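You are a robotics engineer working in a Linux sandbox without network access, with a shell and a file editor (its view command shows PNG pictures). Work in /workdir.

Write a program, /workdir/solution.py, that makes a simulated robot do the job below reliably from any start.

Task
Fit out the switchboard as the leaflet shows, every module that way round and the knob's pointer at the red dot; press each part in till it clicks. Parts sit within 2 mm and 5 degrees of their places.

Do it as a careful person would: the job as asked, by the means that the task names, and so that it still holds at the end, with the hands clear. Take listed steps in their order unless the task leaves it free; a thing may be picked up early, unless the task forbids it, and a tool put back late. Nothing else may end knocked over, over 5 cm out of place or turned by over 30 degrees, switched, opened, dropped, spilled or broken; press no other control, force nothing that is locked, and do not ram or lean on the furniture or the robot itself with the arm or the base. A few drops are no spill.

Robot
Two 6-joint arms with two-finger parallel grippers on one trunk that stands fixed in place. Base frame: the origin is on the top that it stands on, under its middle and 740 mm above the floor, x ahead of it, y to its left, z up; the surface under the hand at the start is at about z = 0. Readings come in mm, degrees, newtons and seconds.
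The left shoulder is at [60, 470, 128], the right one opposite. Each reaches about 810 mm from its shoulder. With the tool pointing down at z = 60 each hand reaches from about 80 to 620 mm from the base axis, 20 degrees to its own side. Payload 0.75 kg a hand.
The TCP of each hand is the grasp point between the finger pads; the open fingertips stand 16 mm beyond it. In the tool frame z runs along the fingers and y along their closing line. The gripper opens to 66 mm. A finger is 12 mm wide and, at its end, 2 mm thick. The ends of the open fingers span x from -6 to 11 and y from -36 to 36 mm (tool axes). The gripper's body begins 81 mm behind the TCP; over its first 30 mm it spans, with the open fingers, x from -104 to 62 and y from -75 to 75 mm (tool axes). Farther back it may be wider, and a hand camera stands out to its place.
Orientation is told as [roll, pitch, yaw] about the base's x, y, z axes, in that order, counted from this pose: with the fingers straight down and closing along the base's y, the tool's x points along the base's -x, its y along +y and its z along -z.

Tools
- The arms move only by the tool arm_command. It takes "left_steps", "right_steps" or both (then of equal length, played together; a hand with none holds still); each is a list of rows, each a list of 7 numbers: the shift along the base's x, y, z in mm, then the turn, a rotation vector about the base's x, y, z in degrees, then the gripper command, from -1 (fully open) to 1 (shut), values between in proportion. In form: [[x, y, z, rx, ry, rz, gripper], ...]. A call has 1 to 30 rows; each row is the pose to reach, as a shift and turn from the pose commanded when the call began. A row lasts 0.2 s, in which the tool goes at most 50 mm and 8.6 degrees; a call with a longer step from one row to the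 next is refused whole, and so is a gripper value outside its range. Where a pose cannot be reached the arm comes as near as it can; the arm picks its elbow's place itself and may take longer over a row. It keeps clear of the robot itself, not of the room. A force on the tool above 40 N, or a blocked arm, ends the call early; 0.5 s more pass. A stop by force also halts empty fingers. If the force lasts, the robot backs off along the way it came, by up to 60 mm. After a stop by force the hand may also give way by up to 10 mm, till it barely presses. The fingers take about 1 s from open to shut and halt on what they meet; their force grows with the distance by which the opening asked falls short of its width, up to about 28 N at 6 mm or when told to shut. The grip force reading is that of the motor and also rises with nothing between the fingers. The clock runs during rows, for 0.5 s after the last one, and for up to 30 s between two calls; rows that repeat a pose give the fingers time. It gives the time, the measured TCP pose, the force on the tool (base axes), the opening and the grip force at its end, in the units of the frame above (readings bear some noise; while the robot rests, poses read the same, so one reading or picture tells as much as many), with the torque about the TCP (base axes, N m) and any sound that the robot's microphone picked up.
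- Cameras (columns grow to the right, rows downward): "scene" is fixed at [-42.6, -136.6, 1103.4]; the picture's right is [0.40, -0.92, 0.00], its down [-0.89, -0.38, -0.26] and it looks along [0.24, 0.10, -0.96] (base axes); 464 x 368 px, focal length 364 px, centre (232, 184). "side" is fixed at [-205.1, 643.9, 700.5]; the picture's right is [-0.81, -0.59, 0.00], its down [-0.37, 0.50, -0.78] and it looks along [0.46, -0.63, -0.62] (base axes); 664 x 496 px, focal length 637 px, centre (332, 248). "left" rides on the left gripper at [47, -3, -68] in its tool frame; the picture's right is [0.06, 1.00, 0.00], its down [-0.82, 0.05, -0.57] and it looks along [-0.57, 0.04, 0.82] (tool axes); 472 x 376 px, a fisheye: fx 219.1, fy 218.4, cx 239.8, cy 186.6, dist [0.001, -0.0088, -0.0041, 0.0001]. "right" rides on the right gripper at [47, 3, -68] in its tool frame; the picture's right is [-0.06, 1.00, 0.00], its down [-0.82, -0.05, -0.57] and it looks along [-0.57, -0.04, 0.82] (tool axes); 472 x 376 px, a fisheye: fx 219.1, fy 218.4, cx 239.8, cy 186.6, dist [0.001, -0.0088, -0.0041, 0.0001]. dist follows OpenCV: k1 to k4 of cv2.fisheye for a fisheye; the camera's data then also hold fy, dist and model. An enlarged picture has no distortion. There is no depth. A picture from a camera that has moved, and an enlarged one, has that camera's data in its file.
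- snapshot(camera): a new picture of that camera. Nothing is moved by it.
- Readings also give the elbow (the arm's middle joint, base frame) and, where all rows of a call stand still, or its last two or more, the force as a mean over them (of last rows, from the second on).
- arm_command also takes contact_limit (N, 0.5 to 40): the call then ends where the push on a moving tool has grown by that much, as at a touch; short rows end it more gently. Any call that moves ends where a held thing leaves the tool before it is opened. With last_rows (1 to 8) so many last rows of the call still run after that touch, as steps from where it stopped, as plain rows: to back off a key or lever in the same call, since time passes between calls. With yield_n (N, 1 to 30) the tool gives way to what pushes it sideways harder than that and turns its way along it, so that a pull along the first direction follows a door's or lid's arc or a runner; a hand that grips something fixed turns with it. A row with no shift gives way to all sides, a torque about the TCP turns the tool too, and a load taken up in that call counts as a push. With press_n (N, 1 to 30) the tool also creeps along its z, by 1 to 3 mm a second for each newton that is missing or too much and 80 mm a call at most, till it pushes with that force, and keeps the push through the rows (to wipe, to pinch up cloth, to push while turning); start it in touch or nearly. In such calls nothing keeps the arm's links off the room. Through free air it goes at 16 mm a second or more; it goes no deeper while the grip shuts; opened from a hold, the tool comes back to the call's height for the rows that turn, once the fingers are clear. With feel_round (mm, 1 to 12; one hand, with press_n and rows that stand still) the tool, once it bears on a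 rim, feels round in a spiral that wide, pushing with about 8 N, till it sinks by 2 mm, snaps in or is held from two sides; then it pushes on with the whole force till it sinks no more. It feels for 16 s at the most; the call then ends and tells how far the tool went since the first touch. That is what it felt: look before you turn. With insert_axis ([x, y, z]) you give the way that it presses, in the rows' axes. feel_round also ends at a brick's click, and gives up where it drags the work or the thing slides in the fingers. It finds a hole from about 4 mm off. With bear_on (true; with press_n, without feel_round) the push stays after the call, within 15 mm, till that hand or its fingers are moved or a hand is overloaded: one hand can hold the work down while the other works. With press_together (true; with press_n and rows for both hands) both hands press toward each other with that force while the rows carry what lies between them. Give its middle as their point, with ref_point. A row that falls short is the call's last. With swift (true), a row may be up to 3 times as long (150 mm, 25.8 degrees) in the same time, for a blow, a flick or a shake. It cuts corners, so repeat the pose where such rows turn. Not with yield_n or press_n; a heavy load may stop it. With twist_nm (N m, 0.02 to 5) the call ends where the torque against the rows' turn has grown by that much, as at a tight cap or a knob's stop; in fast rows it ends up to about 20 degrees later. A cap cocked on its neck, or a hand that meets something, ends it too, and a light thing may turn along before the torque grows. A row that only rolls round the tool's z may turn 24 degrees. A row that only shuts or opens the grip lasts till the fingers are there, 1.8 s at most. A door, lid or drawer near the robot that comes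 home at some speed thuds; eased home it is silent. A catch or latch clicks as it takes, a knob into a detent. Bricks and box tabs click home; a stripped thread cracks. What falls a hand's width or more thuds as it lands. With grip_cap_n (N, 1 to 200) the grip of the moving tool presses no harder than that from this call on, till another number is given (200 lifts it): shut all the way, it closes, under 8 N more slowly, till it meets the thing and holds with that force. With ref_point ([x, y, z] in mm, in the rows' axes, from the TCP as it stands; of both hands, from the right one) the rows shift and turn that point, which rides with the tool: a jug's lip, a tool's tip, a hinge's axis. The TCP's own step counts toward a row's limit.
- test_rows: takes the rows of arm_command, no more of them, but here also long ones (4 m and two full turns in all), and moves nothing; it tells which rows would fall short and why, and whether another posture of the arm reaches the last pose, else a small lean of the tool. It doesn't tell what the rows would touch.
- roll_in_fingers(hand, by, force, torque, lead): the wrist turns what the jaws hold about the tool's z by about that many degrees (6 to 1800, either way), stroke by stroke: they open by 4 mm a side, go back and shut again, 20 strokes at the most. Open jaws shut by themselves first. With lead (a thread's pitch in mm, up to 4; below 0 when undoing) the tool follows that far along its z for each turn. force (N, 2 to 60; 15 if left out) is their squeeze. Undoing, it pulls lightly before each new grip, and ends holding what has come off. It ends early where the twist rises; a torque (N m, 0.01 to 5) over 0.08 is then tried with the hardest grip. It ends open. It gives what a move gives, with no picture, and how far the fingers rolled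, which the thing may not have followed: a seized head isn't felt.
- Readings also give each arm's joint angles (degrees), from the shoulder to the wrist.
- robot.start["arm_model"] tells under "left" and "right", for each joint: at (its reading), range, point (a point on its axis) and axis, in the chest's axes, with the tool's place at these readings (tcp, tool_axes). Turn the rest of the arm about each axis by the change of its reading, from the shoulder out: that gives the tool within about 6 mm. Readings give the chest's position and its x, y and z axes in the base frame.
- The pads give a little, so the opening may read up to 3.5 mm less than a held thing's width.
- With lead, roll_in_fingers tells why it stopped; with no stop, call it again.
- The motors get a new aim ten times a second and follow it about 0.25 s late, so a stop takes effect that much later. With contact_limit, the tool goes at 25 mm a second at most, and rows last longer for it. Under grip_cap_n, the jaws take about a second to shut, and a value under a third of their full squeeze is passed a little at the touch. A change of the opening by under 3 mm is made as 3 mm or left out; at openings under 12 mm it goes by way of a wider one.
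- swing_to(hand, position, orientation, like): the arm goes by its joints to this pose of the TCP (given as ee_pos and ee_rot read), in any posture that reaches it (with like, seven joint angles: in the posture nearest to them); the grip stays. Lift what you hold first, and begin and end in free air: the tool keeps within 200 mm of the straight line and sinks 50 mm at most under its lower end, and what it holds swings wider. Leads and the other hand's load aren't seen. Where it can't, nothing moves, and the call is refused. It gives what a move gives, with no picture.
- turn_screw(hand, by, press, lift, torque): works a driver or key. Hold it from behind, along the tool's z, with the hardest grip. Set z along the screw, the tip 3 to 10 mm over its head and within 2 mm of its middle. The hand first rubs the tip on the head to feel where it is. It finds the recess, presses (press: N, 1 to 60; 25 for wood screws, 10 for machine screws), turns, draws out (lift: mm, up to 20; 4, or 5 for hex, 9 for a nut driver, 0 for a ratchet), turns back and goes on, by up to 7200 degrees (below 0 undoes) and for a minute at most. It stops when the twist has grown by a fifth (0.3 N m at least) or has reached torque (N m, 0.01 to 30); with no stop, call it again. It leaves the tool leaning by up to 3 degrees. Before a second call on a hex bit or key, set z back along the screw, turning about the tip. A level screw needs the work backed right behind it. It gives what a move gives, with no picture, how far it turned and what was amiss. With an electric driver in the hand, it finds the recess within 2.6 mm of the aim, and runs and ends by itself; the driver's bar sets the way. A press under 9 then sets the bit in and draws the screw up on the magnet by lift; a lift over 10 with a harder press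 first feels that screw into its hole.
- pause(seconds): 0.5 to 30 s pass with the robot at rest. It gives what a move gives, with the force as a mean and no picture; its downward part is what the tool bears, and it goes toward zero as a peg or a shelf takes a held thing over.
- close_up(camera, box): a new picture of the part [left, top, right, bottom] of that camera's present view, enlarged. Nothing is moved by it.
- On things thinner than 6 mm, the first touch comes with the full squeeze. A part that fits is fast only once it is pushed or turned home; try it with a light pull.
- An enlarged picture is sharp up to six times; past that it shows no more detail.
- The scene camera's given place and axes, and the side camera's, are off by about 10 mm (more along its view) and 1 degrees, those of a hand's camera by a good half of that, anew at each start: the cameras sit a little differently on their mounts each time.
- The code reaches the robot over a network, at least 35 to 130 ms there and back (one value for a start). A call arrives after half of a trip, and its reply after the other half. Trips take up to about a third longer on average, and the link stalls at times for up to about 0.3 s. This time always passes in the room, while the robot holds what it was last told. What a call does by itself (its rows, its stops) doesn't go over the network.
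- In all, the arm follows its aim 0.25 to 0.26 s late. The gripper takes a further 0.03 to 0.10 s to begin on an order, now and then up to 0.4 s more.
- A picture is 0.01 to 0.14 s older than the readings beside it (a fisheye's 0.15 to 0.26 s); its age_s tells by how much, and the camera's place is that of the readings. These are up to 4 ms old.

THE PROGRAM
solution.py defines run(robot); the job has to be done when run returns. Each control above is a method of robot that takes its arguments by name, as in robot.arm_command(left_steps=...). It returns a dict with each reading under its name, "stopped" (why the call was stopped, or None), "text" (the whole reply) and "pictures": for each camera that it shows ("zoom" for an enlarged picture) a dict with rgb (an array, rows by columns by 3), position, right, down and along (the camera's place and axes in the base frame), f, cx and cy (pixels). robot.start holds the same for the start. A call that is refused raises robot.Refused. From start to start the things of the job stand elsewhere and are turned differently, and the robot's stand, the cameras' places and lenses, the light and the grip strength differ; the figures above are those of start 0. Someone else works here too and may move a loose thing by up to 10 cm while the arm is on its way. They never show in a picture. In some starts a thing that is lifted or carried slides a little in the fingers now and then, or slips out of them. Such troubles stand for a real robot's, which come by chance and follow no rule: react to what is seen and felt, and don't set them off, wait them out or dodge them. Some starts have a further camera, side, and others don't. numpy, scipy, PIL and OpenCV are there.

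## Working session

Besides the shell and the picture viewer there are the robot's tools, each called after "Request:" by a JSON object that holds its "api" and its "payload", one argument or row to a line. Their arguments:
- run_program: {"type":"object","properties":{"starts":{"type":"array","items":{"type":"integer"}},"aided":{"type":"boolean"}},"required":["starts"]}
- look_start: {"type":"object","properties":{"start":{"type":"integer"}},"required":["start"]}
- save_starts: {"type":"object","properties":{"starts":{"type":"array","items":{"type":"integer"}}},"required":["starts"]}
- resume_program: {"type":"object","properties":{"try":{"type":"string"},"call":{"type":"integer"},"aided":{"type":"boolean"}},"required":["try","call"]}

Start 0 reads:
time: 0.0
left_ee_pos: [325.0, 141.1, 223.3]
left_ee_rot: [0.5, 0.4, -0.1]
left_force: [-0.2, 0.3, 0.1]
left_wrist_torque: [0.06, 0.0, -0.02]
left_finger_gap: 66.0
left_gripper_force: 0.0
left_joint angles: [51.1, 12.9, 0.0, 74.0, 0.0, 93.7, 51.0]
left_elbow: [139.1, 372.2, 407.1]
right_ee_pos: [396.0, -470.1, 218.1]
right_ee_rot: [-0.1, 0.5, 0.3]
right_force: [0.6, 0.1, 0.0]
right_wrist_torque: [-0.02, 0.01, 0.01]
right_finger_gap: 66.0
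right_gripper_force: 0.0
right_joint angles: [0.1, -4.1, 0.0, 96.7, -0.1, 88.0, -0.2]
right_elbow: [98.1, -470.0, 431.1]
chest position: [0.1, -0.2, 127.9]
chest axes: [[1.0, 0.0, 0.0], [0.0, 1.0, 0.0], [0.0, 0.0, 1.0]]
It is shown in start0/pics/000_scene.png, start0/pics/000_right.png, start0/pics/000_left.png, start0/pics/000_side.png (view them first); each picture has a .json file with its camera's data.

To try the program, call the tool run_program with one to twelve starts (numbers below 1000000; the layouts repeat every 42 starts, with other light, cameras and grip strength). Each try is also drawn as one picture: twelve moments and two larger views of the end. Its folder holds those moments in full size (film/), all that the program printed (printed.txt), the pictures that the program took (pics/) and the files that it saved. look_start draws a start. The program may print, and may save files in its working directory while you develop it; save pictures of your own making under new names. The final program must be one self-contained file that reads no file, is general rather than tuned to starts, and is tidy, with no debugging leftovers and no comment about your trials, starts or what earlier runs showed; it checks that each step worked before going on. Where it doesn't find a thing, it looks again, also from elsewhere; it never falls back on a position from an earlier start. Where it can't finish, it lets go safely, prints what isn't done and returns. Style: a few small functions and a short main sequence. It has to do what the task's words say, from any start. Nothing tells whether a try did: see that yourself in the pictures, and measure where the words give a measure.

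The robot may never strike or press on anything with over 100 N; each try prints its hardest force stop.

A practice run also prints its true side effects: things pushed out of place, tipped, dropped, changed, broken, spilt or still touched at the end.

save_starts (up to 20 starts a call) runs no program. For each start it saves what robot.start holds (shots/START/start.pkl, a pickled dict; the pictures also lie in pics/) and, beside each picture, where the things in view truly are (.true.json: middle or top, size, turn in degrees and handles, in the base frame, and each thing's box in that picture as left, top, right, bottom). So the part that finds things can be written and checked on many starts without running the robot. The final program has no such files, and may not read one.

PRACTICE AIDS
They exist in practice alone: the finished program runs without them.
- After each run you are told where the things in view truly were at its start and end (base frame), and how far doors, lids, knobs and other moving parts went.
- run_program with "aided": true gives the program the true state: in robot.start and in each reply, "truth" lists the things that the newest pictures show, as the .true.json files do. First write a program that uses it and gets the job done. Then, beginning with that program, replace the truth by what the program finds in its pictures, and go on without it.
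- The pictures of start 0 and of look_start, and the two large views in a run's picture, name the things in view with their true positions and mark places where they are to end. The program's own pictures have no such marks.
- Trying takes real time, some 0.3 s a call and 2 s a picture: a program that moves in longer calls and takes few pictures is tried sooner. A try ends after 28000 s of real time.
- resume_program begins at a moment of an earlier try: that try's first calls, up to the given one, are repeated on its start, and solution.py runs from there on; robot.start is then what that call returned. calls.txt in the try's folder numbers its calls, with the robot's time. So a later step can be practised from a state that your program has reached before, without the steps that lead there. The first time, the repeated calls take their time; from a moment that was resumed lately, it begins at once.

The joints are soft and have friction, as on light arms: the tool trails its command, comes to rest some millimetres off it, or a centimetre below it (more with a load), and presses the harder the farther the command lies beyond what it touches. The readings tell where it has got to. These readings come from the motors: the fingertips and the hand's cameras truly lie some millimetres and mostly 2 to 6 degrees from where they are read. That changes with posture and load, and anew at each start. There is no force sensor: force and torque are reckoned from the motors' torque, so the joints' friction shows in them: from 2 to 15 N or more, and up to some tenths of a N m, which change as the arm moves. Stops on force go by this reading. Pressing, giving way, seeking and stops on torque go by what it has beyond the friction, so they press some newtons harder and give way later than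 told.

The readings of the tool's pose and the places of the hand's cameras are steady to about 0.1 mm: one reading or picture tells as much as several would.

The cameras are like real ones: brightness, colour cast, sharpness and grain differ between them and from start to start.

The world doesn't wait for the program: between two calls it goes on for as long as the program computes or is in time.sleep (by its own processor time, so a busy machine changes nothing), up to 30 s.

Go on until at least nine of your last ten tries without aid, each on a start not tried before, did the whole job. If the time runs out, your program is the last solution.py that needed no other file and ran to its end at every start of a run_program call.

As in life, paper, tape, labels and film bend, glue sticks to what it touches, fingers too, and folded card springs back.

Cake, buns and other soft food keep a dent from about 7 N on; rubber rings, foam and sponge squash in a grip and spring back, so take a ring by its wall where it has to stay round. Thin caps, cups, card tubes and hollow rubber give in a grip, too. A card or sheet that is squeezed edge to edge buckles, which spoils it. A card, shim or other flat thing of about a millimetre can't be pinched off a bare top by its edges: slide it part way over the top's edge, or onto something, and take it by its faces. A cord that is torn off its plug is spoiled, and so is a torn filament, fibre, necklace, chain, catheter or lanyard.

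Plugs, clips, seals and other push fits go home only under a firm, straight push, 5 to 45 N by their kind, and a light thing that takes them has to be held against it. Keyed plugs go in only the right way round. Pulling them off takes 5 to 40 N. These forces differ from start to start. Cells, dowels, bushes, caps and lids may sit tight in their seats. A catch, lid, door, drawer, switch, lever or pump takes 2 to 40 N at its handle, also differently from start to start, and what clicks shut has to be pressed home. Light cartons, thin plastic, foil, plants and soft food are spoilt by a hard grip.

```bash
cd /workdir; ls -laR . | head -50; cat start0/pics/*.json; nproc; free -g; python3 -c "import cv2, scipy, numpy; print(cv2.__version__, scipy.__version__, numpy.__version__)"
```

```text
.:
total 16
drwxr-xr-x  4 agent agent 4096 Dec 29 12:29 .
drwxr-xr-x 22 root  root  4096 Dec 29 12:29 ..
drwxr-xr-x  2 agent agent 4096 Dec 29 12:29 pics
drwxr-xr-x  3 agent agent 4096 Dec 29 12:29 start0

./pics:
total 8
drwxr-xr-x 2 agent agent 4096 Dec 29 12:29 .
drwxr-xr-x 4 agent agent 4096 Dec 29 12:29 ..

./start0:
total 12
drwxr-xr-x 3 agent agent 4096 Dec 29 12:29 .
drwxr-xr-x 4 agent agent 4096 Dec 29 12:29 ..
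drwxr-xr-x 2 agent agent 4096 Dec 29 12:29 pics

./start0/pics:
total 1244
drwxr-xr-x 2 agent agent   4096 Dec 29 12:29 .
drwxr-xr-x 3 agent agent   4096 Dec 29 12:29 ..
-rw-r--r-- 1 agent agent    271 Jan  1  1970 000_left.json
-rw-r--r-- 1 agent agent 259967 Jan  1  1970 000_left.png
-rw-r--r-- 1 agent agent    274 Jan  1  1970 000_right.json
-rw-r--r-- 1 agent agent 200579 Jan  1  1970 000_right.png
-rw-r--r-- 1 agent agent    195 Jan  1  1970 000_scene.json
-rw-r--r-- 1 agent agent 296416 Jan  1  1970 000_scene.png
-rw-r--r-- 1 agent agent    195 Jan  1  1970 000_side.json
-rw-r--r-- 1 agent agent 486441 Jan  1  1970 000_side.png
{"position": [279.1, 138.4, 292.4], "right": [-0.0582, 0.9982, 0.0105], "down": [0.8216, 0.0419, 0.5686], "along": [0.5671, 0.0418, -0.8226], "f": 219.1, "cx": 239.8, "cy": 186.6, "fy": 218.4, "dist": [0.001, -0.0088, -0.0041, 0.0001], "model": "fisheye", "age_s": 0.198}{"position": [348.7, -467.0, 286.4], "right": [0.0552, 0.9985, -0.0021], "down": [0.8226, -0.0441, 0.5669], "along": [0.5659, -0.0331, -0.8238], "f": 219.1, "cx": 239.8, "cy": 186.6, "fy": 218.4, "dist": [0.001, -0.0088, -0.0041, 0.0001], "model": "fisheye", "age_s": 0.167}{"position": [-42.6, -136.6, 1103.4], "right": [0.3955, -0.9185, 0.0], "down": [-0.8861, -0.3816, -0.263], "along": [0.2415, 0.104, -0.9648], "f": 364.4, "cx": 232.0, "cy": 184.0, "age_s": 0.026}{"position": [-205.1, 643.9, 700.5], "right": [-0.8059, -0.592, 0.0], "down": [-0.3688, 0.502, -0.7823], "along": [0.4631, -0.6305, -0.6229], "f": 636.8, "cx": 332.0, "cy": 248.0, "age_s": 0.028}2
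               total        used        free      shared  buff/cache   available
Mem:               3           0           3           0           0           3
Swap:              0           0           0
4.12.0 1.16.1 2.3.5
```

View /workdir/start0/pics/000_scene.png

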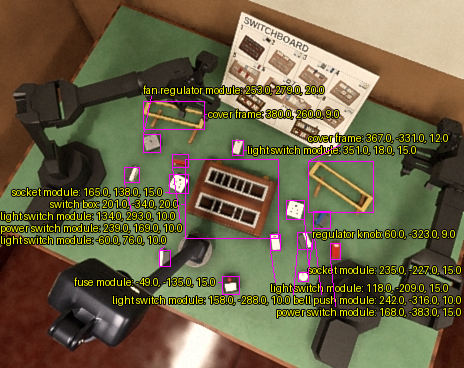

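View /workdir/start0/pics/000_right.png

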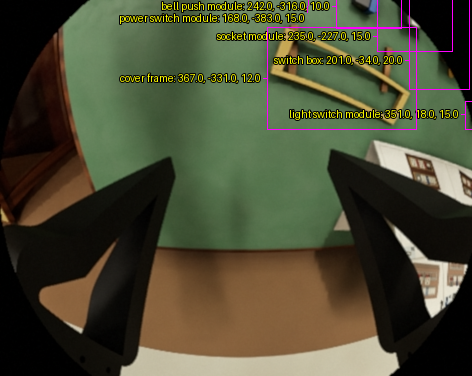

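View /workdir/start0/pics/000_left.png

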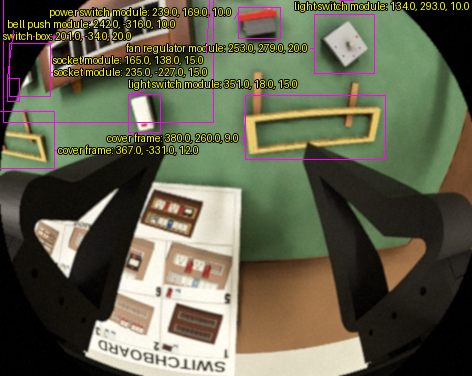

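View /workdir/start0/pics/000_side.png

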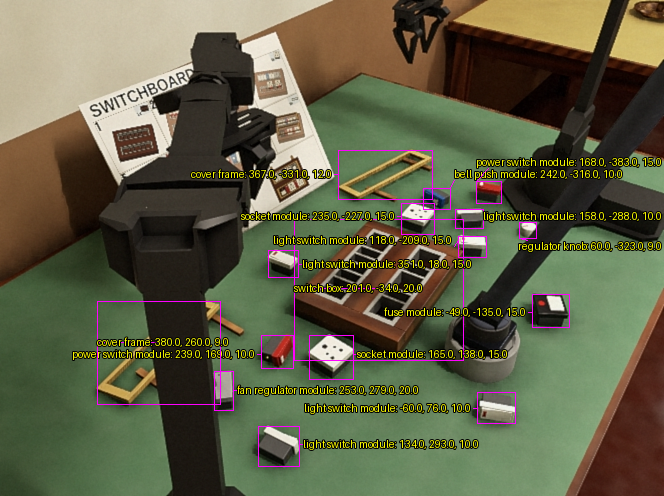

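Request:
{"api": "save_starts", "payload": {
  "starts": [0,1,2,3,4,5,6,7,8,9,10,11,12,13,14,15,16,17,18,19]
}}

```text
shots/0: start.pkl, pics/000_scene.true.json, pics/000_right.true.json, pics/000_left.true.json, pics/000_side.true.json
shots/1: start.pkl, pics/000_scene.true.json, pics/000_right.true.json, pics/000_left.true.json, pics/000_side.true.json
shots/2: start.pkl, pics/000_scene.true.json, pics/000_right.true.json, pics/000_left.true.json, pics/000_side.true.json
shots/3: start.pkl, pics/000_scene.true.json, pics/000_right.true.json, pics/000_left.true.json, pics/000_side.true.json
shots/4: start.pkl, pics/000_scene.true.json, pics/000_right.true.json, pics/000_left.true.json, pics/000_side.true.json
shots/5: start.pkl, pics/000_scene.true.json, pics/000_right.true.json, pics/000_left.true.json, pics/000_side.true.json
shots/6: start.pkl, pics/000_scene.true.json, pics/000_right.true.json, pics/000_left.true.json, pics/000_side.true.json
shots/7: start.pkl, pics/000_scene.true.json, pics/000_right.true.json, pics/000_left.true.json, pics/000_side.true.json
shots/8: start.pkl, pics/000_scene.true.json, pics/000_right.true.json, pics/000_left.true.json, pics/000_side.true.json
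shots/9: start.pkl, pics/000_scene.true.json, pics/000_right.true.json, pics/000_left.true.json, pics/000_side.true.json
shots/10: start.pkl, pics/000_scene.true.json, pics/000_right.true.json, pics/000_left.true.json, pics/000_side.true.json
shots/11: start.pkl, pics/000_scene.true.json, pics/000_right.true.json, pics/000_left.true.json, pics/000_side.true.json
shots/12: start.pkl, pics/000_scene.true.json, pics/000_right.true.json, pics/000_left.true.json, pics/000_side.true.json
shots/13: start.pkl, pics/000_scene.true.json, pics/000_right.true.json, pics/000_left.true.json, pics/000_side.true.json
shots/14: start.pkl, pics/000_scene.true.json, pics/000_right.true.json, pics/000_left.true.json, pics/000_side.true.json
shots/15: start.pkl, pics/000_scene.true.json, pics/000_right.true.json, pics/000_left.true.json, pics/000_side.true.json
shots/16: start.pkl, pics/000_scene.true.json, pics/000_right.true.json, pics/000_left.true.json, pics/000_side.true.json
shots/17: start.pkl, pics/000_scene.true.json, pics/000_right.true.json, pics/000_left.true.json, pics/000_side.true.json
shots/18: start.pkl, pics/000_scene.true.json, pics/000_right.true.json, pics/000_left.true.json, pics/000_side.true.json
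shots/19: start.pkl, pics/000_scene.true.json, pics/000_right.true.json, pics/000_left.true.json, pics/000_side.true.json
```

Request:
{"api": "look_start", "payload": {
  "start": 1
}}

```text
time: 0.0
left_ee_pos: [290.0, 7.5, 222.3]
left_ee_rot: [0.7, 0.3, -0.1]
left_force: [0.5, 0.0, 1.0]
left_wrist_torque: [-0.05, 0.01, 0.02]
left_finger_gap: 66.0
left_gripper_force: 0.0
left_joint angles: [63.6, 39.3, 0.0, 31.4, 0.0, 110.1, 63.4]
left_elbow: [165.0, 259.1, 323.1]
right_ee_pos: [380.4, -387.0, 260.7]
right_ee_rot: [-0.3, 0.6, 0.0]
right_force: [-0.4, 0.0, 0.4]
right_wrist_torque: [-0.02, 0.01, 0.0]
right_finger_gap: 66.0
right_gripper_force: 0.0
right_joint angles: [14.6, -4.7, 0.0, 89.3, -0.1, 96.1, 14.5]
right_elbow: [93.1, -461.0, 431.9]
chest position: [0.0, 0.1, 128.1]
chest axes: [[1.0, -0.0004, 0.0], [0.0004, 1.0, 0.0], [0.0, 0.0, 1.0]]
pictures: runs/002_start1/pics/000_scene.png, runs/002_start1/pics/000_right.png, runs/002_start1/pics/000_left.png, runs/002_start1/pics/000_side.png
```

```bash
cd /workdir; ls -R shots/0; python3 -c "
import json
for t in json.load(open('shots/0/pics/000_scene.true.json')): print(t)
" ; cat shots/0/pics/000_scene.true.json | head -c 1500; python3 -c "
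import pickle
d=pickle.load(open('shots/0/start.pkl','rb'))
for k,v in d.items():
    if k=='pictures':
        for c,p in v.items(): print(c,{a:(b.shape if a=='rgb' else b) for a,b in p.items()})
    else: print(k,':',v)
"
```

```text
shots/0:
pics
start.pkl

shots/0/pics:
000_left.json
000_left.png
000_left.true.json
000_right.json
000_right.png
000_right.true.json
000_scene.json
000_scene.png
000_scene.true.json
000_side.json
000_side.png
000_side.true.json
time_s
things
{"time_s": 0.0, "things": [{"name": "switch box", "centre": [201.0, -34.0, 20.0], "size": [240.0, 198.0, 40.0], "yaw": -85.0, "tilt": 0, "foot_top_z": [0.0, 40.0], "box": [185, 159, 278, 238]}, {"name": "light switch module", "centre": [118.0, -209.0, 15.0], "size": [22.0, 45.0, 29.0], "yaw": -59.0, "tilt": 0, "foot_top_z": [0.0, 29.0], "box": [270, 234, 280, 250]}, {"name": "light switch module", "centre": [351.0, 18.0, 15.0], "size": [22.0, 45.0, 29.0], "yaw": -84.0, "tilt": 0, "foot_top_z": [0.0, 29.0], "box": [232, 140, 243, 155]}, {"name": "light switch module", "centre": [134.0, 293.0, 10.0], "size": [22.0, 45.0, 29.0], "yaw": 96.0, "tilt": 84, "foot_top_z": [-2.0, 23.0], "box": [124, 167, 139, 182]}, {"name": "bell push module", "centre": [242.0, -316.0, 10.0], "size": [22.0, 45.0, 29.0], "yaw": -103.0, "tilt": 84, "foot_top_z": [-2.0, 23.0], "box": [313, 211, 330, 228]}, {"name": "light switch module", "centre": [-60.0, 76.0, 10.0], "size": [22.0, 45.0, 29.0], "yaw": -67.0, "tilt": 84, "foot_top_z": [-2.0, 23.0], "box": [159, 250, 170, 266]}, {"name": "light switch module", "centre": [158.0, -288.0, 10.0], "size": [22.0, 45.0, 29.0], "yaw": 132.0, "tilt": 84, "foot_top_z": [-2.0, 23.0], "box": [297, 232, 312, 249]}, {"name": "fan regulator module", "centre": [253.0, 279.0, 20.0], "size": [45.0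, 45.0, 40.0], "yaw": 45.0, "tilt": 0, "foot_top_z": [0.0, 40.0], "box": [143, 134, 160, 152]}, {"name": "fuse module", "centre": [-49.0, -135.0, 15.0], "size": [45.0, 45.0, 29.0stopped : None
text : time: 0.0
left_ee_pos: [325.0, 141.1, 223.3]
left_ee_rot: [0.5, 0.4, -0.1]
left_force: [-0.2, 0.3, 0.1]
left_wrist_torque: [0.06, 0.0, -0.02]
left_finger_gap: 66.0
left_gripper_force: 0.0
left_joint angles: [51.1, 12.9, 0.0, 74.0, 0.0, 93.7, 51.0]
left_elbow: [139.1, 372.2, 407.1]
right_ee_pos: [396.0, -470.1, 218.1]
right_ee_rot: [-0.1, 0.5, 0.3]
right_force: [0.6, 0.1, 0.0]
right_wrist_torque: [-0.02, 0.01, 0.01]
right_finger_gap: 66.0
right_gripper_force: 0.0
right_joint angles: [0.1, -4.1, 0.0, 96.7, -0.1, 88.0, -0.2]
right_elbow: [98.1, -470.0, 431.1]
chest position: [0.1, -0.2, 127.9]
chest axes: [[1.0, 0.0, 0.0], [0.0, 1.0, 0.0], [0.0, 0.0, 1.0]]
time : 0.0
left_ee_pos : [325.0, 141.1, 223.3]
left_ee_rot : [0.5, 0.4, -0.1]
left_force : [-0.2, 0.3, 0.1]
left_wrist_torque : [0.06, 0.0, -0.02]
left_finger_gap : 66.0
left_gripper_force : 0.0
left_joint angles : [51.1, 12.9, 0.0, 74.0, 0.0, 93.7, 51.0]
left_elbow : [139.1, 372.2, 407.1]
right_ee_pos : [396.0, -470.1, 218.1]
right_ee_rot : [-0.1, 0.5, 0.3]
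right_force : [0.6, 0.1, 0.0]
right_wrist_torque : [-0.02, 0.01, 0.01]
right_finger_gap : 66.0
right_gripper_force : 0.0
right_joint angles : [0.1, -4.1, 0.0, 96.7, -0.1, 88.0, -0.2]
right_elbow : [98.1, -470.0, 431.1]
chest position : [0.1, -0.2, 127.9]
chest axes : [[1.0, 0.0, 0.0], [0.0, 1.0, 0.0], [0.0, 0.0, 1.0]]
scene {'position': array([ -42.6, -136.6, 1103.4]), 'right': array([ 0.3955, -0.9185,  0.    ]), 'down': array([-0.8861, -0.3816, -0.263 ]), 'along': array([ 0.2415,  0.104 , -0.9648]), 'f': 364.4, 'cx': 232.0, 'cy': 184.0, 'age_s': 0.026, 'rgb': (368, 464, 3)}
right {'position': array([ 348.7, -467. ,  286.4]), 'right': array([ 0.0552,  0.9985, -0.0021]), 'down': array([ 0.8226, -0.0441,  0.5669]), 'along': array([ 0.5659, -0.0331, -0.8238]), 'f': 219.1, 'cx': 239.8, 'cy': 186.6, 'fy': 218.4, 'dist': array([ 0.001 , -0.0088, -0.0041,  0.0001]), 'model': 'fisheye', 'age_s': 0.167, 'rgb': (376, 472, 3)}
left {'position': array([279.1, 138.4, 292.4]), 'right': array([-0.0582,  0.9982,  0.0105]), 'down': array([0.8216, 0.0419, 0.5686]), 'along': array([ 0.5671,  0.0418, -0.8226]), 'f': 219.1, 'cx': 239.8, 'cy': 186.6, 'fy': 218.4, 'dist': array([ 0.001 , -0.0088, -0.0041,  0.0001]), 'model': 'fisheye', 'age_s': 0.198, 'rgb': (376, 472, 3)}
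side {'position': array([-205.1,  643.9,  700.5]), 'right': array([-0.8059, -0.592 ,  0.    ]), 'down': array([-0.3688,  0.502 , -0.7823]), 'along': array([ 0.4631, -0.6305, -0.6229]), 'f': 636.8, 'cx': 332.0, 'cy': 248.0, 'age_s': 0.028, 'rgb': (496, 664, 3)}
arm_model : {'left': {'at': [51.13, 12.95, 0.01, 74.03, 0.03, 93.74, 51.01], 'range': [[-175.0, 175.0], [-104.0, 70.0], [0.0, 0.0], [2.0, 178.0], [-175.0, 175.0], [-105.0, 126.0], [-175.0, 175.0]], 'point': [[60.0, 470.0, -48.0], [60.0, 470.0, 0.0], [60.0, 470.0, 0.0], [138.6, 372.5, 279.1], [263.9, 217.0, 289.6], [326.6, 139.2, 294.9], [325.8, 140.2, 190.2]], 'axis': [[0.0, 0.0, -1.0], [0.7786, 0.6276, 0.0], [0.0, 0.0, 0.0], [0.7786, 0.6276, 0.0], [-0.6267, 0.7775, -0.0528], [0.7786, 0.6276, -0.0005], [0.0082, -0.0094, 0.9999]], 'slides': [False, False, False, False, False, False, False], 'tcp': [325.1, 141.1, 95.2], 'tool_axes': [[-1.0, 0.0013, 0.0074], [0.0014, 1.0, 0.0094], [-0.0074, 0.0094, -0.9999]]}, 'right': {'at': [0.07, -4.05, 0.0, 96.66, -0.12, 87.96, -0.23], 'range': [[-175.0, 175.0], [-104.0, 70.0], [0.0, 0.0], [2.0, 178.0], [-175.0, 175.0], [-105.0, 126.0], [-175.0, 175.0]], 'point': [[60.0, -470.0, -48.0], [60.0, -470.0, 0.0], [60.0, -470.0, 0.0], [98.2, -470.0, 303.5], [298.0, -469.7, 294.4], [397.9, -469.6, 289.8], [396.8, -469.8, 185.1]], 'axis': [[0.0, 0.0, 1.0], [-0.0012, 1.0, 0.0], [0.0, 0.0, 0.0], [-0.0012, 1.0, 0.0], [0.999, 0.0012, -0.0455], [-0.0013, 1.0, -0.002], [-0.0099, -0.002, -0.9999]], 'slides': [False, False, False, False, False, False, False], 'tcp': [396.0, -470.0, 90.1], 'tool_axes': [[-0.9999, -0.0045, 0.0092], [-0.0046, 1.0, -0.002], [-0.0091, -0.002, -1.0]]}}
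```

View /workdir/runs/002_start1/pics/000_scene.png

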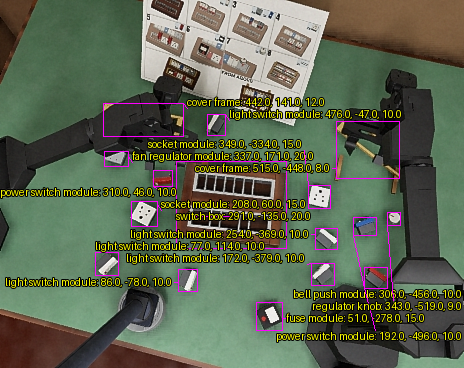

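```bash
cd /workdir; python3 -c "
import json,glob
for s in range(0,6):
    print('--- start',s)
    seen={}
    for f in sorted(glob.glob(f'shots/{s}/pics/*.true.json')):
        for t in json.load(open(f))['things']:
            t=dict(t); t.pop('box',None)
            seen[json.dumps(t)]=1
    for k in sorted(seen): print(k)
" | sed 's/"//g; s/\.0//g'
```

```text
--- start 0
{name: bell push module, centre: [242, -316, 10], size: [22, 45, 29], yaw: -103, tilt: 84, foot_top_z: [-2, 23]}
{name: cover frame, centre: [367, -331, 12], size: [206, 59, 8], yaw: -104, tilt: 7, foot_top_z: [0, 24]}
{name: cover frame, centre: [380, 260, 9], size: [206, 59, 8], yaw: -81, tilt: 9, foot_top_z: [0, 17]}
{name: fan regulator module, centre: [253, 279, 20], size: [45, 45, 40], yaw: 45, tilt: 0, foot_top_z: [0, 40]}
{name: fuse module, centre: [-49, -135, 15], size: [45, 45, 29], yaw: -58, tilt: 0, foot_top_z: [0, 29]}
{name: light switch module, centre: [-60, 76, 10], size: [22, 45, 29], yaw: -67, tilt: 84, foot_top_z: [-2, 23]}
{name: light switch module, centre: [118, -209, 15], size: [22, 45, 29], yaw: -59, tilt: 0, foot_top_z: [0, 29]}
{name: light switch module, centre: [134, 293, 10], size: [22, 45, 29], yaw: 96, tilt: 84, foot_top_z: [-2, 23]}
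{name: light switch module, centre: [158, -288, 10], size: [22, 45, 29], yaw: 132, tilt: 84, foot_top_z: [-2, 23]}
{name: light switch module, centre: [351, 18, 15], size: [22, 45, 29], yaw: -84, tilt: 0, foot_top_z: [0, 29]}
{name: power switch module, centre: [168, -383, 15], size: [22, 45, 29], yaw: -72, tilt: 0, foot_top_z: [0, 29]}
{name: power switch module, centre: [239, 169, 10], size: [22, 45, 29], yaw: 12, tilt: 84, foot_top_z: [-2, 23]}
{name: regulator knob, centre: [60, -323, 9], size: [27, 26, 17], yaw: -46, tilt: 0, foot_top_z: [0, 17]}
{name: socket module, centre: [165, 138, 15], size: [45, 45, 29], yaw: -94, tilt: 0, foot_top_z: [0, 29]}
{name: socket module, centre: [235, -227, 15], size: [45, 45, 29], yaw: -85, tilt: 0, foot_top_z: [0, 29]}
{name: switch box, centre: [201, -34, 20], size: [240, 198, 40], yaw: -85, tilt: 0, foot_top_z: [0, 40]}
--- start 1
{name: bell push module, centre: [306, -456, 10], size: [22, 45, 29], yaw: -147, tilt: 84, foot_top_z: [-2, 23]}
{name: cover frame, centre: [442, 141, 12], size: [206, 59, 8], yaw: -87, tilt: 0, foot_top_z: [8, 16]}
{name: cover frame, centre: [515, -448, 8], size: [206, 59, 8], yaw: -118, tilt: 9, foot_top_z: [0, 17]}
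{name: fan regulator module, centre: [337, 171, 20], size: [45, 45, 40], yaw: -93, tilt: 0, foot_top_z: [0, 40]}
{name: fuse module, centre: [51, -278, 15], size: [45, 45, 29], yaw: 39, tilt: 0, foot_top_z: [0, 29]}
{name: light switch module, centre: [172, -379, 10], size: [22, 45, 29], yaw: -128, tilt: 84, foot_top_z: [-2, 23]}
{name: light switch module, centre: [254, -369, 10], size: [22, 45, 29], yaw: 152, tilt: 84, foot_top_z: [-2, 23]}
{name: light switch module, centre: [476, -47, 10], size: [22, 45, 29], yaw: -105, tilt: 84, foot_top_z: [-2, 23]}
{name: light switch module, centre: [77, 114, 10], size: [22, 45, 29], yaw: 59, tilt: 84, foot_top_z: [-2, 23]}
{name: light switch module, centre: [86, -78, 10], size: [22, 45, 29], yaw: 82, tilt: 84, foot_top_z: [-2, 23]}
{name: power switch module, centre: [192, -496, 10], size: [22, 45, 29], yaw: 156, tilt: 84, foot_top_z: [-2, 23]}
{name: power switch module, centre: [310, 46, 10], size: [22, 45, 29], yaw: 19, tilt: 84, foot_top_z: [-2, 23]}
{name: regulator knob, centre: [343, -519, 9], size: [27, 26, 17], yaw: -16, tilt: 0, foot_top_z: [0, 17]}
{name: socket module, centre: [208, 60, 15], size: [45, 45, 29], yaw: 78, tilt: 0, foot_top_z: [0, 29]}
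{name: socket module, centre: [349, -334, 15], size: [45, 45, 29], yaw: -90, tilt: 0, foot_top_z: [0, 29]}
{name: switch box, centre: [291, -135, 20], size: [240, 198, 40], yaw: -83, tilt: 0, foot_top_z: [0, 40]}
--- start 2
{name: bell push module, centre: [346, -284, 10], size: [22, 45, 29], yaw: -86, tilt: 84, foot_top_z: [-2, 23]}
{name: cover frame, centre: [440, -240, 12], size: [206, 59, 8], yaw: -90, tilt: 0, foot_top_z: [8, 16]}
{name: cover frame, centre: [442, 347, 12], size: [206, 59, 8], yaw: -95, tilt: 0, foot_top_z: [8, 16]}
{name: fan regulator module, centre: [290, 304, 20], size: [45, 45, 40], yaw: 174, tilt: 0, foot_top_z: [0, 40]}
{name: fuse module, centre: [170, -10, 15], size: [45, 45, 29], yaw: -110, tilt: 0, foot_top_z: [0, 29]}
{name: light switch module, centre: [198, 383, 10], size: [22, 45, 29], yaw: -131, tilt: 84, foot_top_z: [-2, 23]}
{name: light switch module, centre: [233, -280, 10], size: [22, 45, 29], yaw: 66, tilt: 84, foot_top_z: [-2, 23]}
{name: light switch module, centre: [236, 202, 10], size: [22, 45, 29], yaw: -137, tilt: 84, foot_top_z: [-2, 23]}
{name: light switch module, centre: [282, -194, 10], size: [22, 45, 29], yaw: -77, tilt: 84, foot_top_z: [-2, 23]}
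{name: light switch module, centre: [398, 191, 10], size: [22, 45, 29], yaw: 95, tilt: 84, foot_top_z: [-2, 23]}
{name: power switch module, centre: [100, -87, 10], size: [22, 45, 29], yaw: -50, tilt: 84, foot_top_z: [-2, 23]}
{name: power switch module, centre: [359, 415, 10], size: [22, 45, 29], yaw: -128, tilt: 84, foot_top_z: [-2, 23]}
{name: regulator knob, centre: [173, -390, 9], size: [27, 26, 17], yaw: 28, tilt: 0, foot_top_z: [0, 17]}
{name: socket module, centre: [320, 237, 15], size: [45, 45, 29], yaw: 12, tilt: 0, foot_top_z: [0, 29]}
{name: socket module, centre: [362, -156, 15], size: [45, 45, 29], yaw: 178, tilt: 0, foot_top_z: [0, 29]}
{name: switch box, centre: [335, 14, 20], size: [240, 198, 40], yaw: -91, tilt: 0, foot_top_z: [0, 40]}
--- start 3
{name: bell push module, centre: [343, -331, 15], size: [22, 45, 29], yaw: -91, tilt: 0, foot_top_z: [0, 29]}
{name: cover frame, centre: [440, -324, 12], size: [206, 59, 8], yaw: -103, tilt: 7, foot_top_z: [0, 24]}
{name: cover frame, centre: [492, 265, 9], size: [206, 59, 8], yaw: -87, tilt: 9, foot_top_z: [0, 17]}
{name: fan regulator module, centre: [344, 197, 20], size: [45, 45, 40], yaw: 32, tilt: 0, foot_top_z: [0, 40]}
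{name: fuse module, centre: [72, -272, 15], size: [45, 45, 29], yaw: -10, tilt: 0, foot_top_z: [0, 29]}
{name: light switch module, centre: [122, -161, 10], size: [22, 45, 29], yaw: 85, tilt: 84, foot_top_z: [-2, 23]}
{name: light switch module, centre: [159, -227, 10], size: [22, 45, 29], yaw: -119, tilt: 84, foot_top_z: [-2, 23]}
{name: light switch module, centre: [375, 95, 10], size: [22, 45, 29], yaw: 64, tilt: 84, foot_top_z: [-2, 23]}
{name: light switch module, centre: [74, 234, 10], size: [22, 45, 29], yaw: -122, tilt: 84, foot_top_z: [-2, 23]}
{name: light switch module, centre: [90, 13, 10], size: [22, 45, 29], yaw: -72, tilt: 84, foot_top_z: [-2, 23]}
{name: power switch module, centre: [190, 213, 10], size: [22, 45, 29], yaw: 160, tilt: 84, foot_top_z: [-2, 23]}
{name: power switch module, centre: [191, -381, 10], size: [22, 45, 29], yaw: -159, tilt: 84, foot_top_z: [-2, 23]}
{name: regulator knob, centre: [321, -420, 9], size: [27, 26, 17], yaw: 79, tilt: 0, foot_top_z: [0, 17]}
{name: socket module, centre: [210, 125, 15], size: [45, 45, 29], yaw: 107, tilt: 0, foot_top_z: [0, 29]}
{name: socket module, centre: [305, -227, 15], size: [45, 45, 29], yaw: -90, tilt: 0, foot_top_z: [0, 29]}
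{name: switch box, centre: [374, -63, 20], size: [240, 198, 40], yaw: -4, tilt: 0, foot_top_z: [0, 40]}
--- start 4
{name: bell push module, centre: [322, -320, 10], size: [22, 45, 29], yaw: 95, tilt: 84, foot_top_z: [-2, 23]}
{name: cover frame, centre: [442, -325, 12], size: [206, 59, 8], yaw: -98, tilt: 0, foot_top_z: [8, 16]}
{name: cover frame, centre: [443, 255, 12], size: [206, 59, 8], yaw: -91, tilt: 0, foot_top_z: [8, 16]}
{name: fan regulator module, centre: [349, 268, 20], size: [45, 45, 40], yaw: -101, tilt: 0, foot_top_z: [0, 40]}
{name: fuse module, centre: [43, -110, 15], size: [45, 45, 29], yaw: -7, tilt: 0, foot_top_z: [0, 29]}
{name: light switch module, centre: [101, 267, 10], size: [22, 45, 29], yaw: -63, tilt: 84, foot_top_z: [-2, 23]}
{name: light switch module, centre: [233, -249, 10], size: [22, 45, 29], yaw: 4, tilt: 84, foot_top_z: [-2, 23]}
{name: light switch module, centre: [290, -418, 10], size: [22, 45, 29], yaw: -143, tilt: 84, foot_top_z: [-2, 23]}
{name: light switch module, centre: [294, 140, 10], size: [22, 45, 29], yaw: 65, tilt: 84, foot_top_z: [-2, 23]}
{name: light switch module, centre: [83, 97, 10], size: [22, 45, 29], yaw: -108, tilt: 84, foot_top_z: [-2, 23]}
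{name: power switch module, centre: [369, 188, 10], size: [22, 45, 29], yaw: 120, tilt: 84, foot_top_z: [-2, 23]}
{name: power switch module, centre: [75, -268, 10], size: [22, 45, 29], yaw: -27, tilt: 84, foot_top_z: [-2, 23]}
{name: regulator knob, centre: [245, -310, 9], size: [27, 26, 17], yaw: -28, tilt: 0, foot_top_z: [0, 17]}
{name: socket module, centre: [161, 138, 15], size: [45, 45, 29], yaw: 180, tilt: 0, foot_top_z: [0, 29]}
{name: socket module, centre: [356, -259, 15], size: [45, 45, 29], yaw: -96, tilt: 0, foot_top_z: [0, 29]}
{name: switch box, centre: [352, -57, 20], size: [240, 198, 40], yaw: 26, tilt: 0, foot_top_z: [0, 40]}
--- start 5
{name: bell push module, centre: [327, -280, 10], size: [22, 45, 29], yaw: 75, tilt: 84, foot_top_z: [-2, 23]}
{name: cover frame, centre: [446, -231, 12], size: [206, 59, 8], yaw: -86, tilt: 0, foot_top_z: [8, 16]}
{name: cover frame, centre: [479, 317, 10], size: [206, 59, 8], yaw: -87, tilt: 8, foot_top_z: [0, 20]}
{name: fan regulator module, centre: [274, 393, 20], size: [45, 45, 40], yaw: -44, tilt: 0, foot_top_z: [0, 40]}
{name: fuse module, centre: [153, -99, 15], size: [45, 45, 29], yaw: -21, tilt: 0, foot_top_z: [0, 29]}
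{name: light switch module, centre: [100, 184, 10], size: [22, 45, 29], yaw: 81, tilt: 84, foot_top_z: [-2, 23]}
{name: light switch module, centre: [195, 159, 10], size: [22, 45, 29], yaw: 7, tilt: 84, foot_top_z: [-2, 23]}
{name: light switch module, centre: [220, -257, 15], size: [22, 45, 29], yaw: -87, tilt: 0, foot_top_z: [0, 29]}
{name: light switch module, centre: [240, -126, 10], size: [22, 45, 29], yaw: -10, tilt: 84, foot_top_z: [-2, 23]}
{name: light switch module, centre: [383, 202, 10], size: [22, 45, 29], yaw: -121, tilt: 84, foot_top_z: [-2, 23]}
{name: power switch module, centre: [256, 297, 10], size: [22, 45, 29], yaw: -83, tilt: 84, foot_top_z: [-2, 23]}
{name: power switch module, centre: [63, -199, 10], size: [22, 45, 29], yaw: 55, tilt: 84, foot_top_z: [-2, 23]}
{name: regulator knob, centre: [320, -350, 9], size: [27, 26, 17], yaw: -144, tilt: 0, foot_top_z: [0, 17]}
{name: socket module, centre: [277, 230, 15], size: [45, 45, 29], yaw: -118, tilt: 0, foot_top_z: [0, 29]}
{name: socket module, centre: [320, -157, 15], size: [45, 45, 29], yaw: -18, tilt: 0, foot_top_z: [0, 29]}
{name: switch box, centre: [355, 29, 20], size: [240, 198, 40], yaw: 5, tilt: 0, foot_top_z: [0, 40]}
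```

Request:
{"api": "save_starts", "payload": {
  "starts": [20,21,22,23,24,25,26,27,28,29,30,31,32,33,34,35,36,37,38,39]
}}

```text
shots/20: start.pkl, pics/000_scene.true.json, pics/000_right.true.json, pics/000_left.true.json, pics/000_side.true.json
shots/21: start.pkl, pics/000_scene.true.json, pics/000_right.true.json, pics/000_left.true.json, pics/000_side.true.json
shots/22: start.pkl, pics/000_scene.true.json, pics/000_right.true.json, pics/000_left.true.json, pics/000_side.true.json
shots/23: start.pkl, pics/000_scene.true.json, pics/000_right.true.json, pics/000_left.true.json, pics/000_side.true.json
shots/24: start.pkl, pics/000_scene.true.json, pics/000_right.true.json, pics/000_left.true.json, pics/000_side.true.json
shots/25: start.pkl, pics/000_scene.true.json, pics/000_right.true.json, pics/000_left.true.json, pics/000_side.true.json
shots/26: start.pkl, pics/000_scene.true.json, pics/000_right.true.json, pics/000_left.true.json, pics/000_side.true.json
shots/27: start.pkl, pics/000_scene.true.json, pics/000_right.true.json, pics/000_left.true.json, pics/000_side.true.json
shots/28: start.pkl, pics/000_scene.true.json, pics/000_right.true.json, pics/000_left.true.json, pics/000_side.true.json
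shots/29: start.pkl, pics/000_scene.true.json, pics/000_right.true.json, pics/000_left.true.json, pics/000_side.true.json
shots/30: start.pkl, pics/000_scene.true.json, pics/000_right.true.json, pics/000_left.true.json, pics/000_side.true.json
shots/31: start.pkl, pics/000_scene.true.json, pics/000_right.true.json, pics/000_left.true.json, pics/000_side.true.json
shots/32: start.pkl, pics/000_scene.true.json, pics/000_right.true.json, pics/000_left.true.json, pics/000_side.true.json
shots/33: start.pkl, pics/000_scene.true.json, pics/000_right.true.json, pics/000_left.true.json, pics/000_side.true.json
shots/34: start.pkl, pics/000_scene.true.json, pics/000_right.true.json, pics/000_left.true.json, pics/000_side.true.json
shots/35: start.pkl, pics/000_scene.true.json, pics/000_right.true.json, pics/000_left.true.json, pics/000_side.true.json
shots/36: start.pkl, pics/000_scene.true.json, pics/000_right.true.json, pics/000_left.true.json, pics/000_side.true.json
shots/37: start.pkl, pics/000_scene.true.json, pics/000_right.true.json, pics/000_left.true.json, pics/000_side.true.json
shots/38: start.pkl, pics/000_scene.true.json, pics/000_right.true.json, pics/000_left.true.json, pics/000_side.true.json
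shots/39: start.pkl, pics/000_scene.true.json, pics/000_right.true.json, pics/000_left.true.json, pics/000_side.true.json
```

Request:
{"api": "save_starts", "payload": {
  "starts": [40,41]
}}

```text
shots/40: start.pkl, pics/000_scene.true.json, pics/000_right.true.json, pics/000_left.true.json, pics/000_side.true.json
shots/41: start.pkl, pics/000_scene.true.json, pics/000_right.true.json, pics/000_left.true.json, pics/000_side.true.json
```

```bash
cd /workdir; cat > solution.py <<'EOF'
import numpy as np, time
def run(robot):
    print(robot.start.keys())
    print([m for m in dir(robot) if not m.startswith('_')])
    tr = robot.start.get('truth')
    print(tr)
    # lift hands away
    r = robot.arm_command(left_steps=[[-10*i,25*i,8*i,0,0,0,-1] for i in range(1,13)], right_steps=[[-5*i,-10*i,5*i,0,0,0,-1] for i in range(1,13)])
    print(r['text'])
    print(r.keys(), r['pictures'].keys())
    r = robot.snapshot(camera='scene')
    print(r.keys())
    for box in ([220,10,380,140],[225,10,305,75],[290,30,370,95],[225,60,305,125],[280,80,360,145],[180,150,285,240],[270,150,380,240],[260,190,350,290],[120,90,210,200]):
        r = robot.close_up(camera='scene', box=box)
        p = r['pictures']['zoom']
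        print({k:(v.shape if k=='rgb' else v) for k,v in p.items()})
    print(r['text'])
    for box in ([70,30,340,240],[280,210,470,360]):
        r = robot.close_up(camera='side', box=box)
        p = r['pictures']['zoom']
        print({k:(v.shape if k=='rgb' else v) for k,v in p.items()})
EOF
```

```text
(no output)
```

Request:
{"api": "run_program", "payload": {
  "starts": [0],
  "aided": true
}}

```text
start 0: the program ran to its end; ended at 4 s after 13 calls; force stops 0; side effects: none; picture: runs/005_start0/film.png
truly, at the start (base frame, mm): switch box middle [201.0, -34.0, 20.0], turned -85.0 degrees; light switch module middle [118.0, -209.0, 15.0], turned -59.0 degrees; light switch module middle [351.0, 18.0, 15.0], turned -84.0 degrees; light switch module middle [134.0, 293.0, 10.0], turned 96.0 degrees; bell push module middle [242.0, -316.0, 10.0], turned -103.0 degrees; light switch module middle [-60.0, 76.0, 10.0], turned -67.0 degrees; light switch module middle [158.0, -288.0, 10.0], turned 132.0 degrees; fan regulator module middle [253.0, 279.0, 20.0], turned 45.0 degrees; fuse module middle [-49.0, -135.0, 15.0], turned -58.0 degrees; power switch module middle [239.0, 169.0, 10.0], turned 12.0 degrees; socket module middle [235.0, -227.0, 15.0], turned -85.0 degrees; power switch module middle [168.0, -383.0, 15.0], turned -72.0 degrees; socket module middle [165.0, 138.0, 15.0], turned -94.0 degrees; regulator knob middle [60.0, -323.0, 9.0], turned -46.0 degrees; cover frame middle [380.0, 260.0, 9.0], turned -81.0 degrees; cover frame middle [367.0, -331.0, 12.0], turned -104.0 degrees
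truly, at the end (base frame, mm): switch box middle [201.0, -34.0, 20.0], turned -85.0 degrees; light switch module middle [118.0, -209.0, 15.0], turned -59.0 degrees; light switch module middle [351.0, 18.0, 15.0], turned -84.0 degrees; light switch module middle [134.0, 293.0, 10.0], turned 96.0 degrees; bell push module middle [242.0, -316.0, 10.0], turned -103.0 degrees; light switch module middle [-60.0, 76.0, 10.0], turned -67.0 degrees; light switch module middle [158.0, -288.0, 10.0], turned 132.0 degrees; fan regulator module middle [253.0, 279.0, 20.0], turned 45.0 degrees; fuse module middle [-49.0, -135.0, 15.0], turned -58.0 degrees; power switch module middle [239.0, 169.0, 10.0], turned 12.0 degrees; socket module middle [235.0, -227.0, 15.0], turned -85.0 degrees; power switch module middle [168.0, -383.0, 15.0], turned -72.0 degrees; socket module middle [165.0, 138.0, 15.0], turned -94.0 degrees; regulator knob middle [60.0, -323.0, 9.0], turned -46.0 degrees; cover frame middle [380.0, 260.0, 9.0], turned -81.0 degrees; cover frame middle [367.0, -331.0, 12.0], turned -104.0 degrees
0.3816, -0.263 ]), 'along': array([ 0.2415,  0.104 , -0.9648]), 'f': 2063.0, 'cx': 45.2, 'cy': 985.1, 'age_s': 0.035, 'rgb': (368, 464, 3)}
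{'position': array([ -42.6, -136.6, 1103.4]), 'right': array([ 0.3955, -0.9185,  0.    ]), 'down': array([-0.8861, -0.3816, -0.263 ]), 'along': array([ 0.2415,  0.104 , -0.9648]), 'f': 2063.0, 'cx': -322.8, 'cy': 871.9, 'age_s': 0.028, 'rgb': (368, 464, 3)}
{'position': array([ -42.6, -136.6, 1103.4]), 'right': array([ 0.3955, -0.9185,  0.    ]), 'down': array([-0.8861, -0.3816, -0.263 ]), 'along': array([ 0.2415,  0.104 , -0.9648]), 'f': 2063.0, 'cx': 45.2, 'cy': 702.0, 'age_s': 0.044, 'rgb': (368, 464, 3)}
{'position': array([ -42.6, -136.6, 1103.4]), 'right': array([ 0.3955, -0.9185,  0.    ]), 'down': array([-0.8861, -0.3816, -0.263 ]), 'along': array([ 0.2415,  0.104 , -0.9648]), 'f': 2063.0, 'cx': -266.2, 'cy': 588.8, 'age_s': 0.027, 'rgb': (368, 464, 3)}
{'position': array([ -42.6, -136.6, 1103.4]), 'right': array([ 0.3955, -0.9185,  0.    ]), 'down': array([-0.8861, -0.3816, -0.263 ]), 'along': array([ 0.2415,  0.104 , -0.9648]), 'f': 1489.9, 'cx': 230.0, 'cy': 139.0, 'age_s': 0.034, 'rgb': (368, 464, 3)}
{'position': array([ -42.6, -136.6, 1103.4]), 'right': array([ 0.3955, -0.9185,  0.    ]), 'down': array([-0.8861, -0.3816, -0.263 ]), 'along': array([ 0.2415,  0.104 , -0.9648]), 'f': 1489.9, 'cx': -148.3, 'cy': 139.0, 'age_s': 0.027, 'rgb': (368, 464, 3)}
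{'position': array([ -42.6, -136.6, 1103.4]), 'right': array([ 0.3955, -0.9185,  0.    ]), 'down': array([-0.8861, -0.3816, -0.263 ]), 'along': array([ 0.2415,  0.104 , -0.9648]), 'f': 1341.0, 'cx': -36.6, 'cy': -22.1, 'age_s': 0.02, 'rgb': (368, 464, 3)}
{'position': array([ -42.6, -136.6, 1103.4]), 'right': array([ 0.3955, -0.9185,  0.    ]), 'down': array([-0.8861, -0.3816, -0.263 ]), 'along': array([ 0.2415,  0.104 , -0.9648]), 'f': 1219.0, 'cx': 456.1, 'cy': 314.5, 'age_s': 0.027, 'rgb': (368, 464, 3)}
3.35 times; it has an f, cx and cy of its own
{'position': array([-205.1,  643.9,  700.5]), 'right': array([-0.8059, -0.592 ,  0.    ]), 'down': array([-0.3688,  0.502 , -0.7823]), 'along': array([ 0.4631, -0.6305, -0.6229]), 'f': 1504.1, 'cx': 632.0, 'cy': 514.9, 'age_s': 0.022, 'rgb': (496, 664, 3)}
{'position': array([-205.1,  643.9,  700.5]), 'right': array([-0.8059, -0.592 ,  0.    ]), 'down': array([-0.3688,  0.502 , -0.7823]), 'along': array([ 0.4631, -0.6305, -0.6229]), 'f': 2105.8, 'cx': 189.8, 'cy': 125.7, 'age_s': 0.038, 'rgb': (496, 664, 3)}
```

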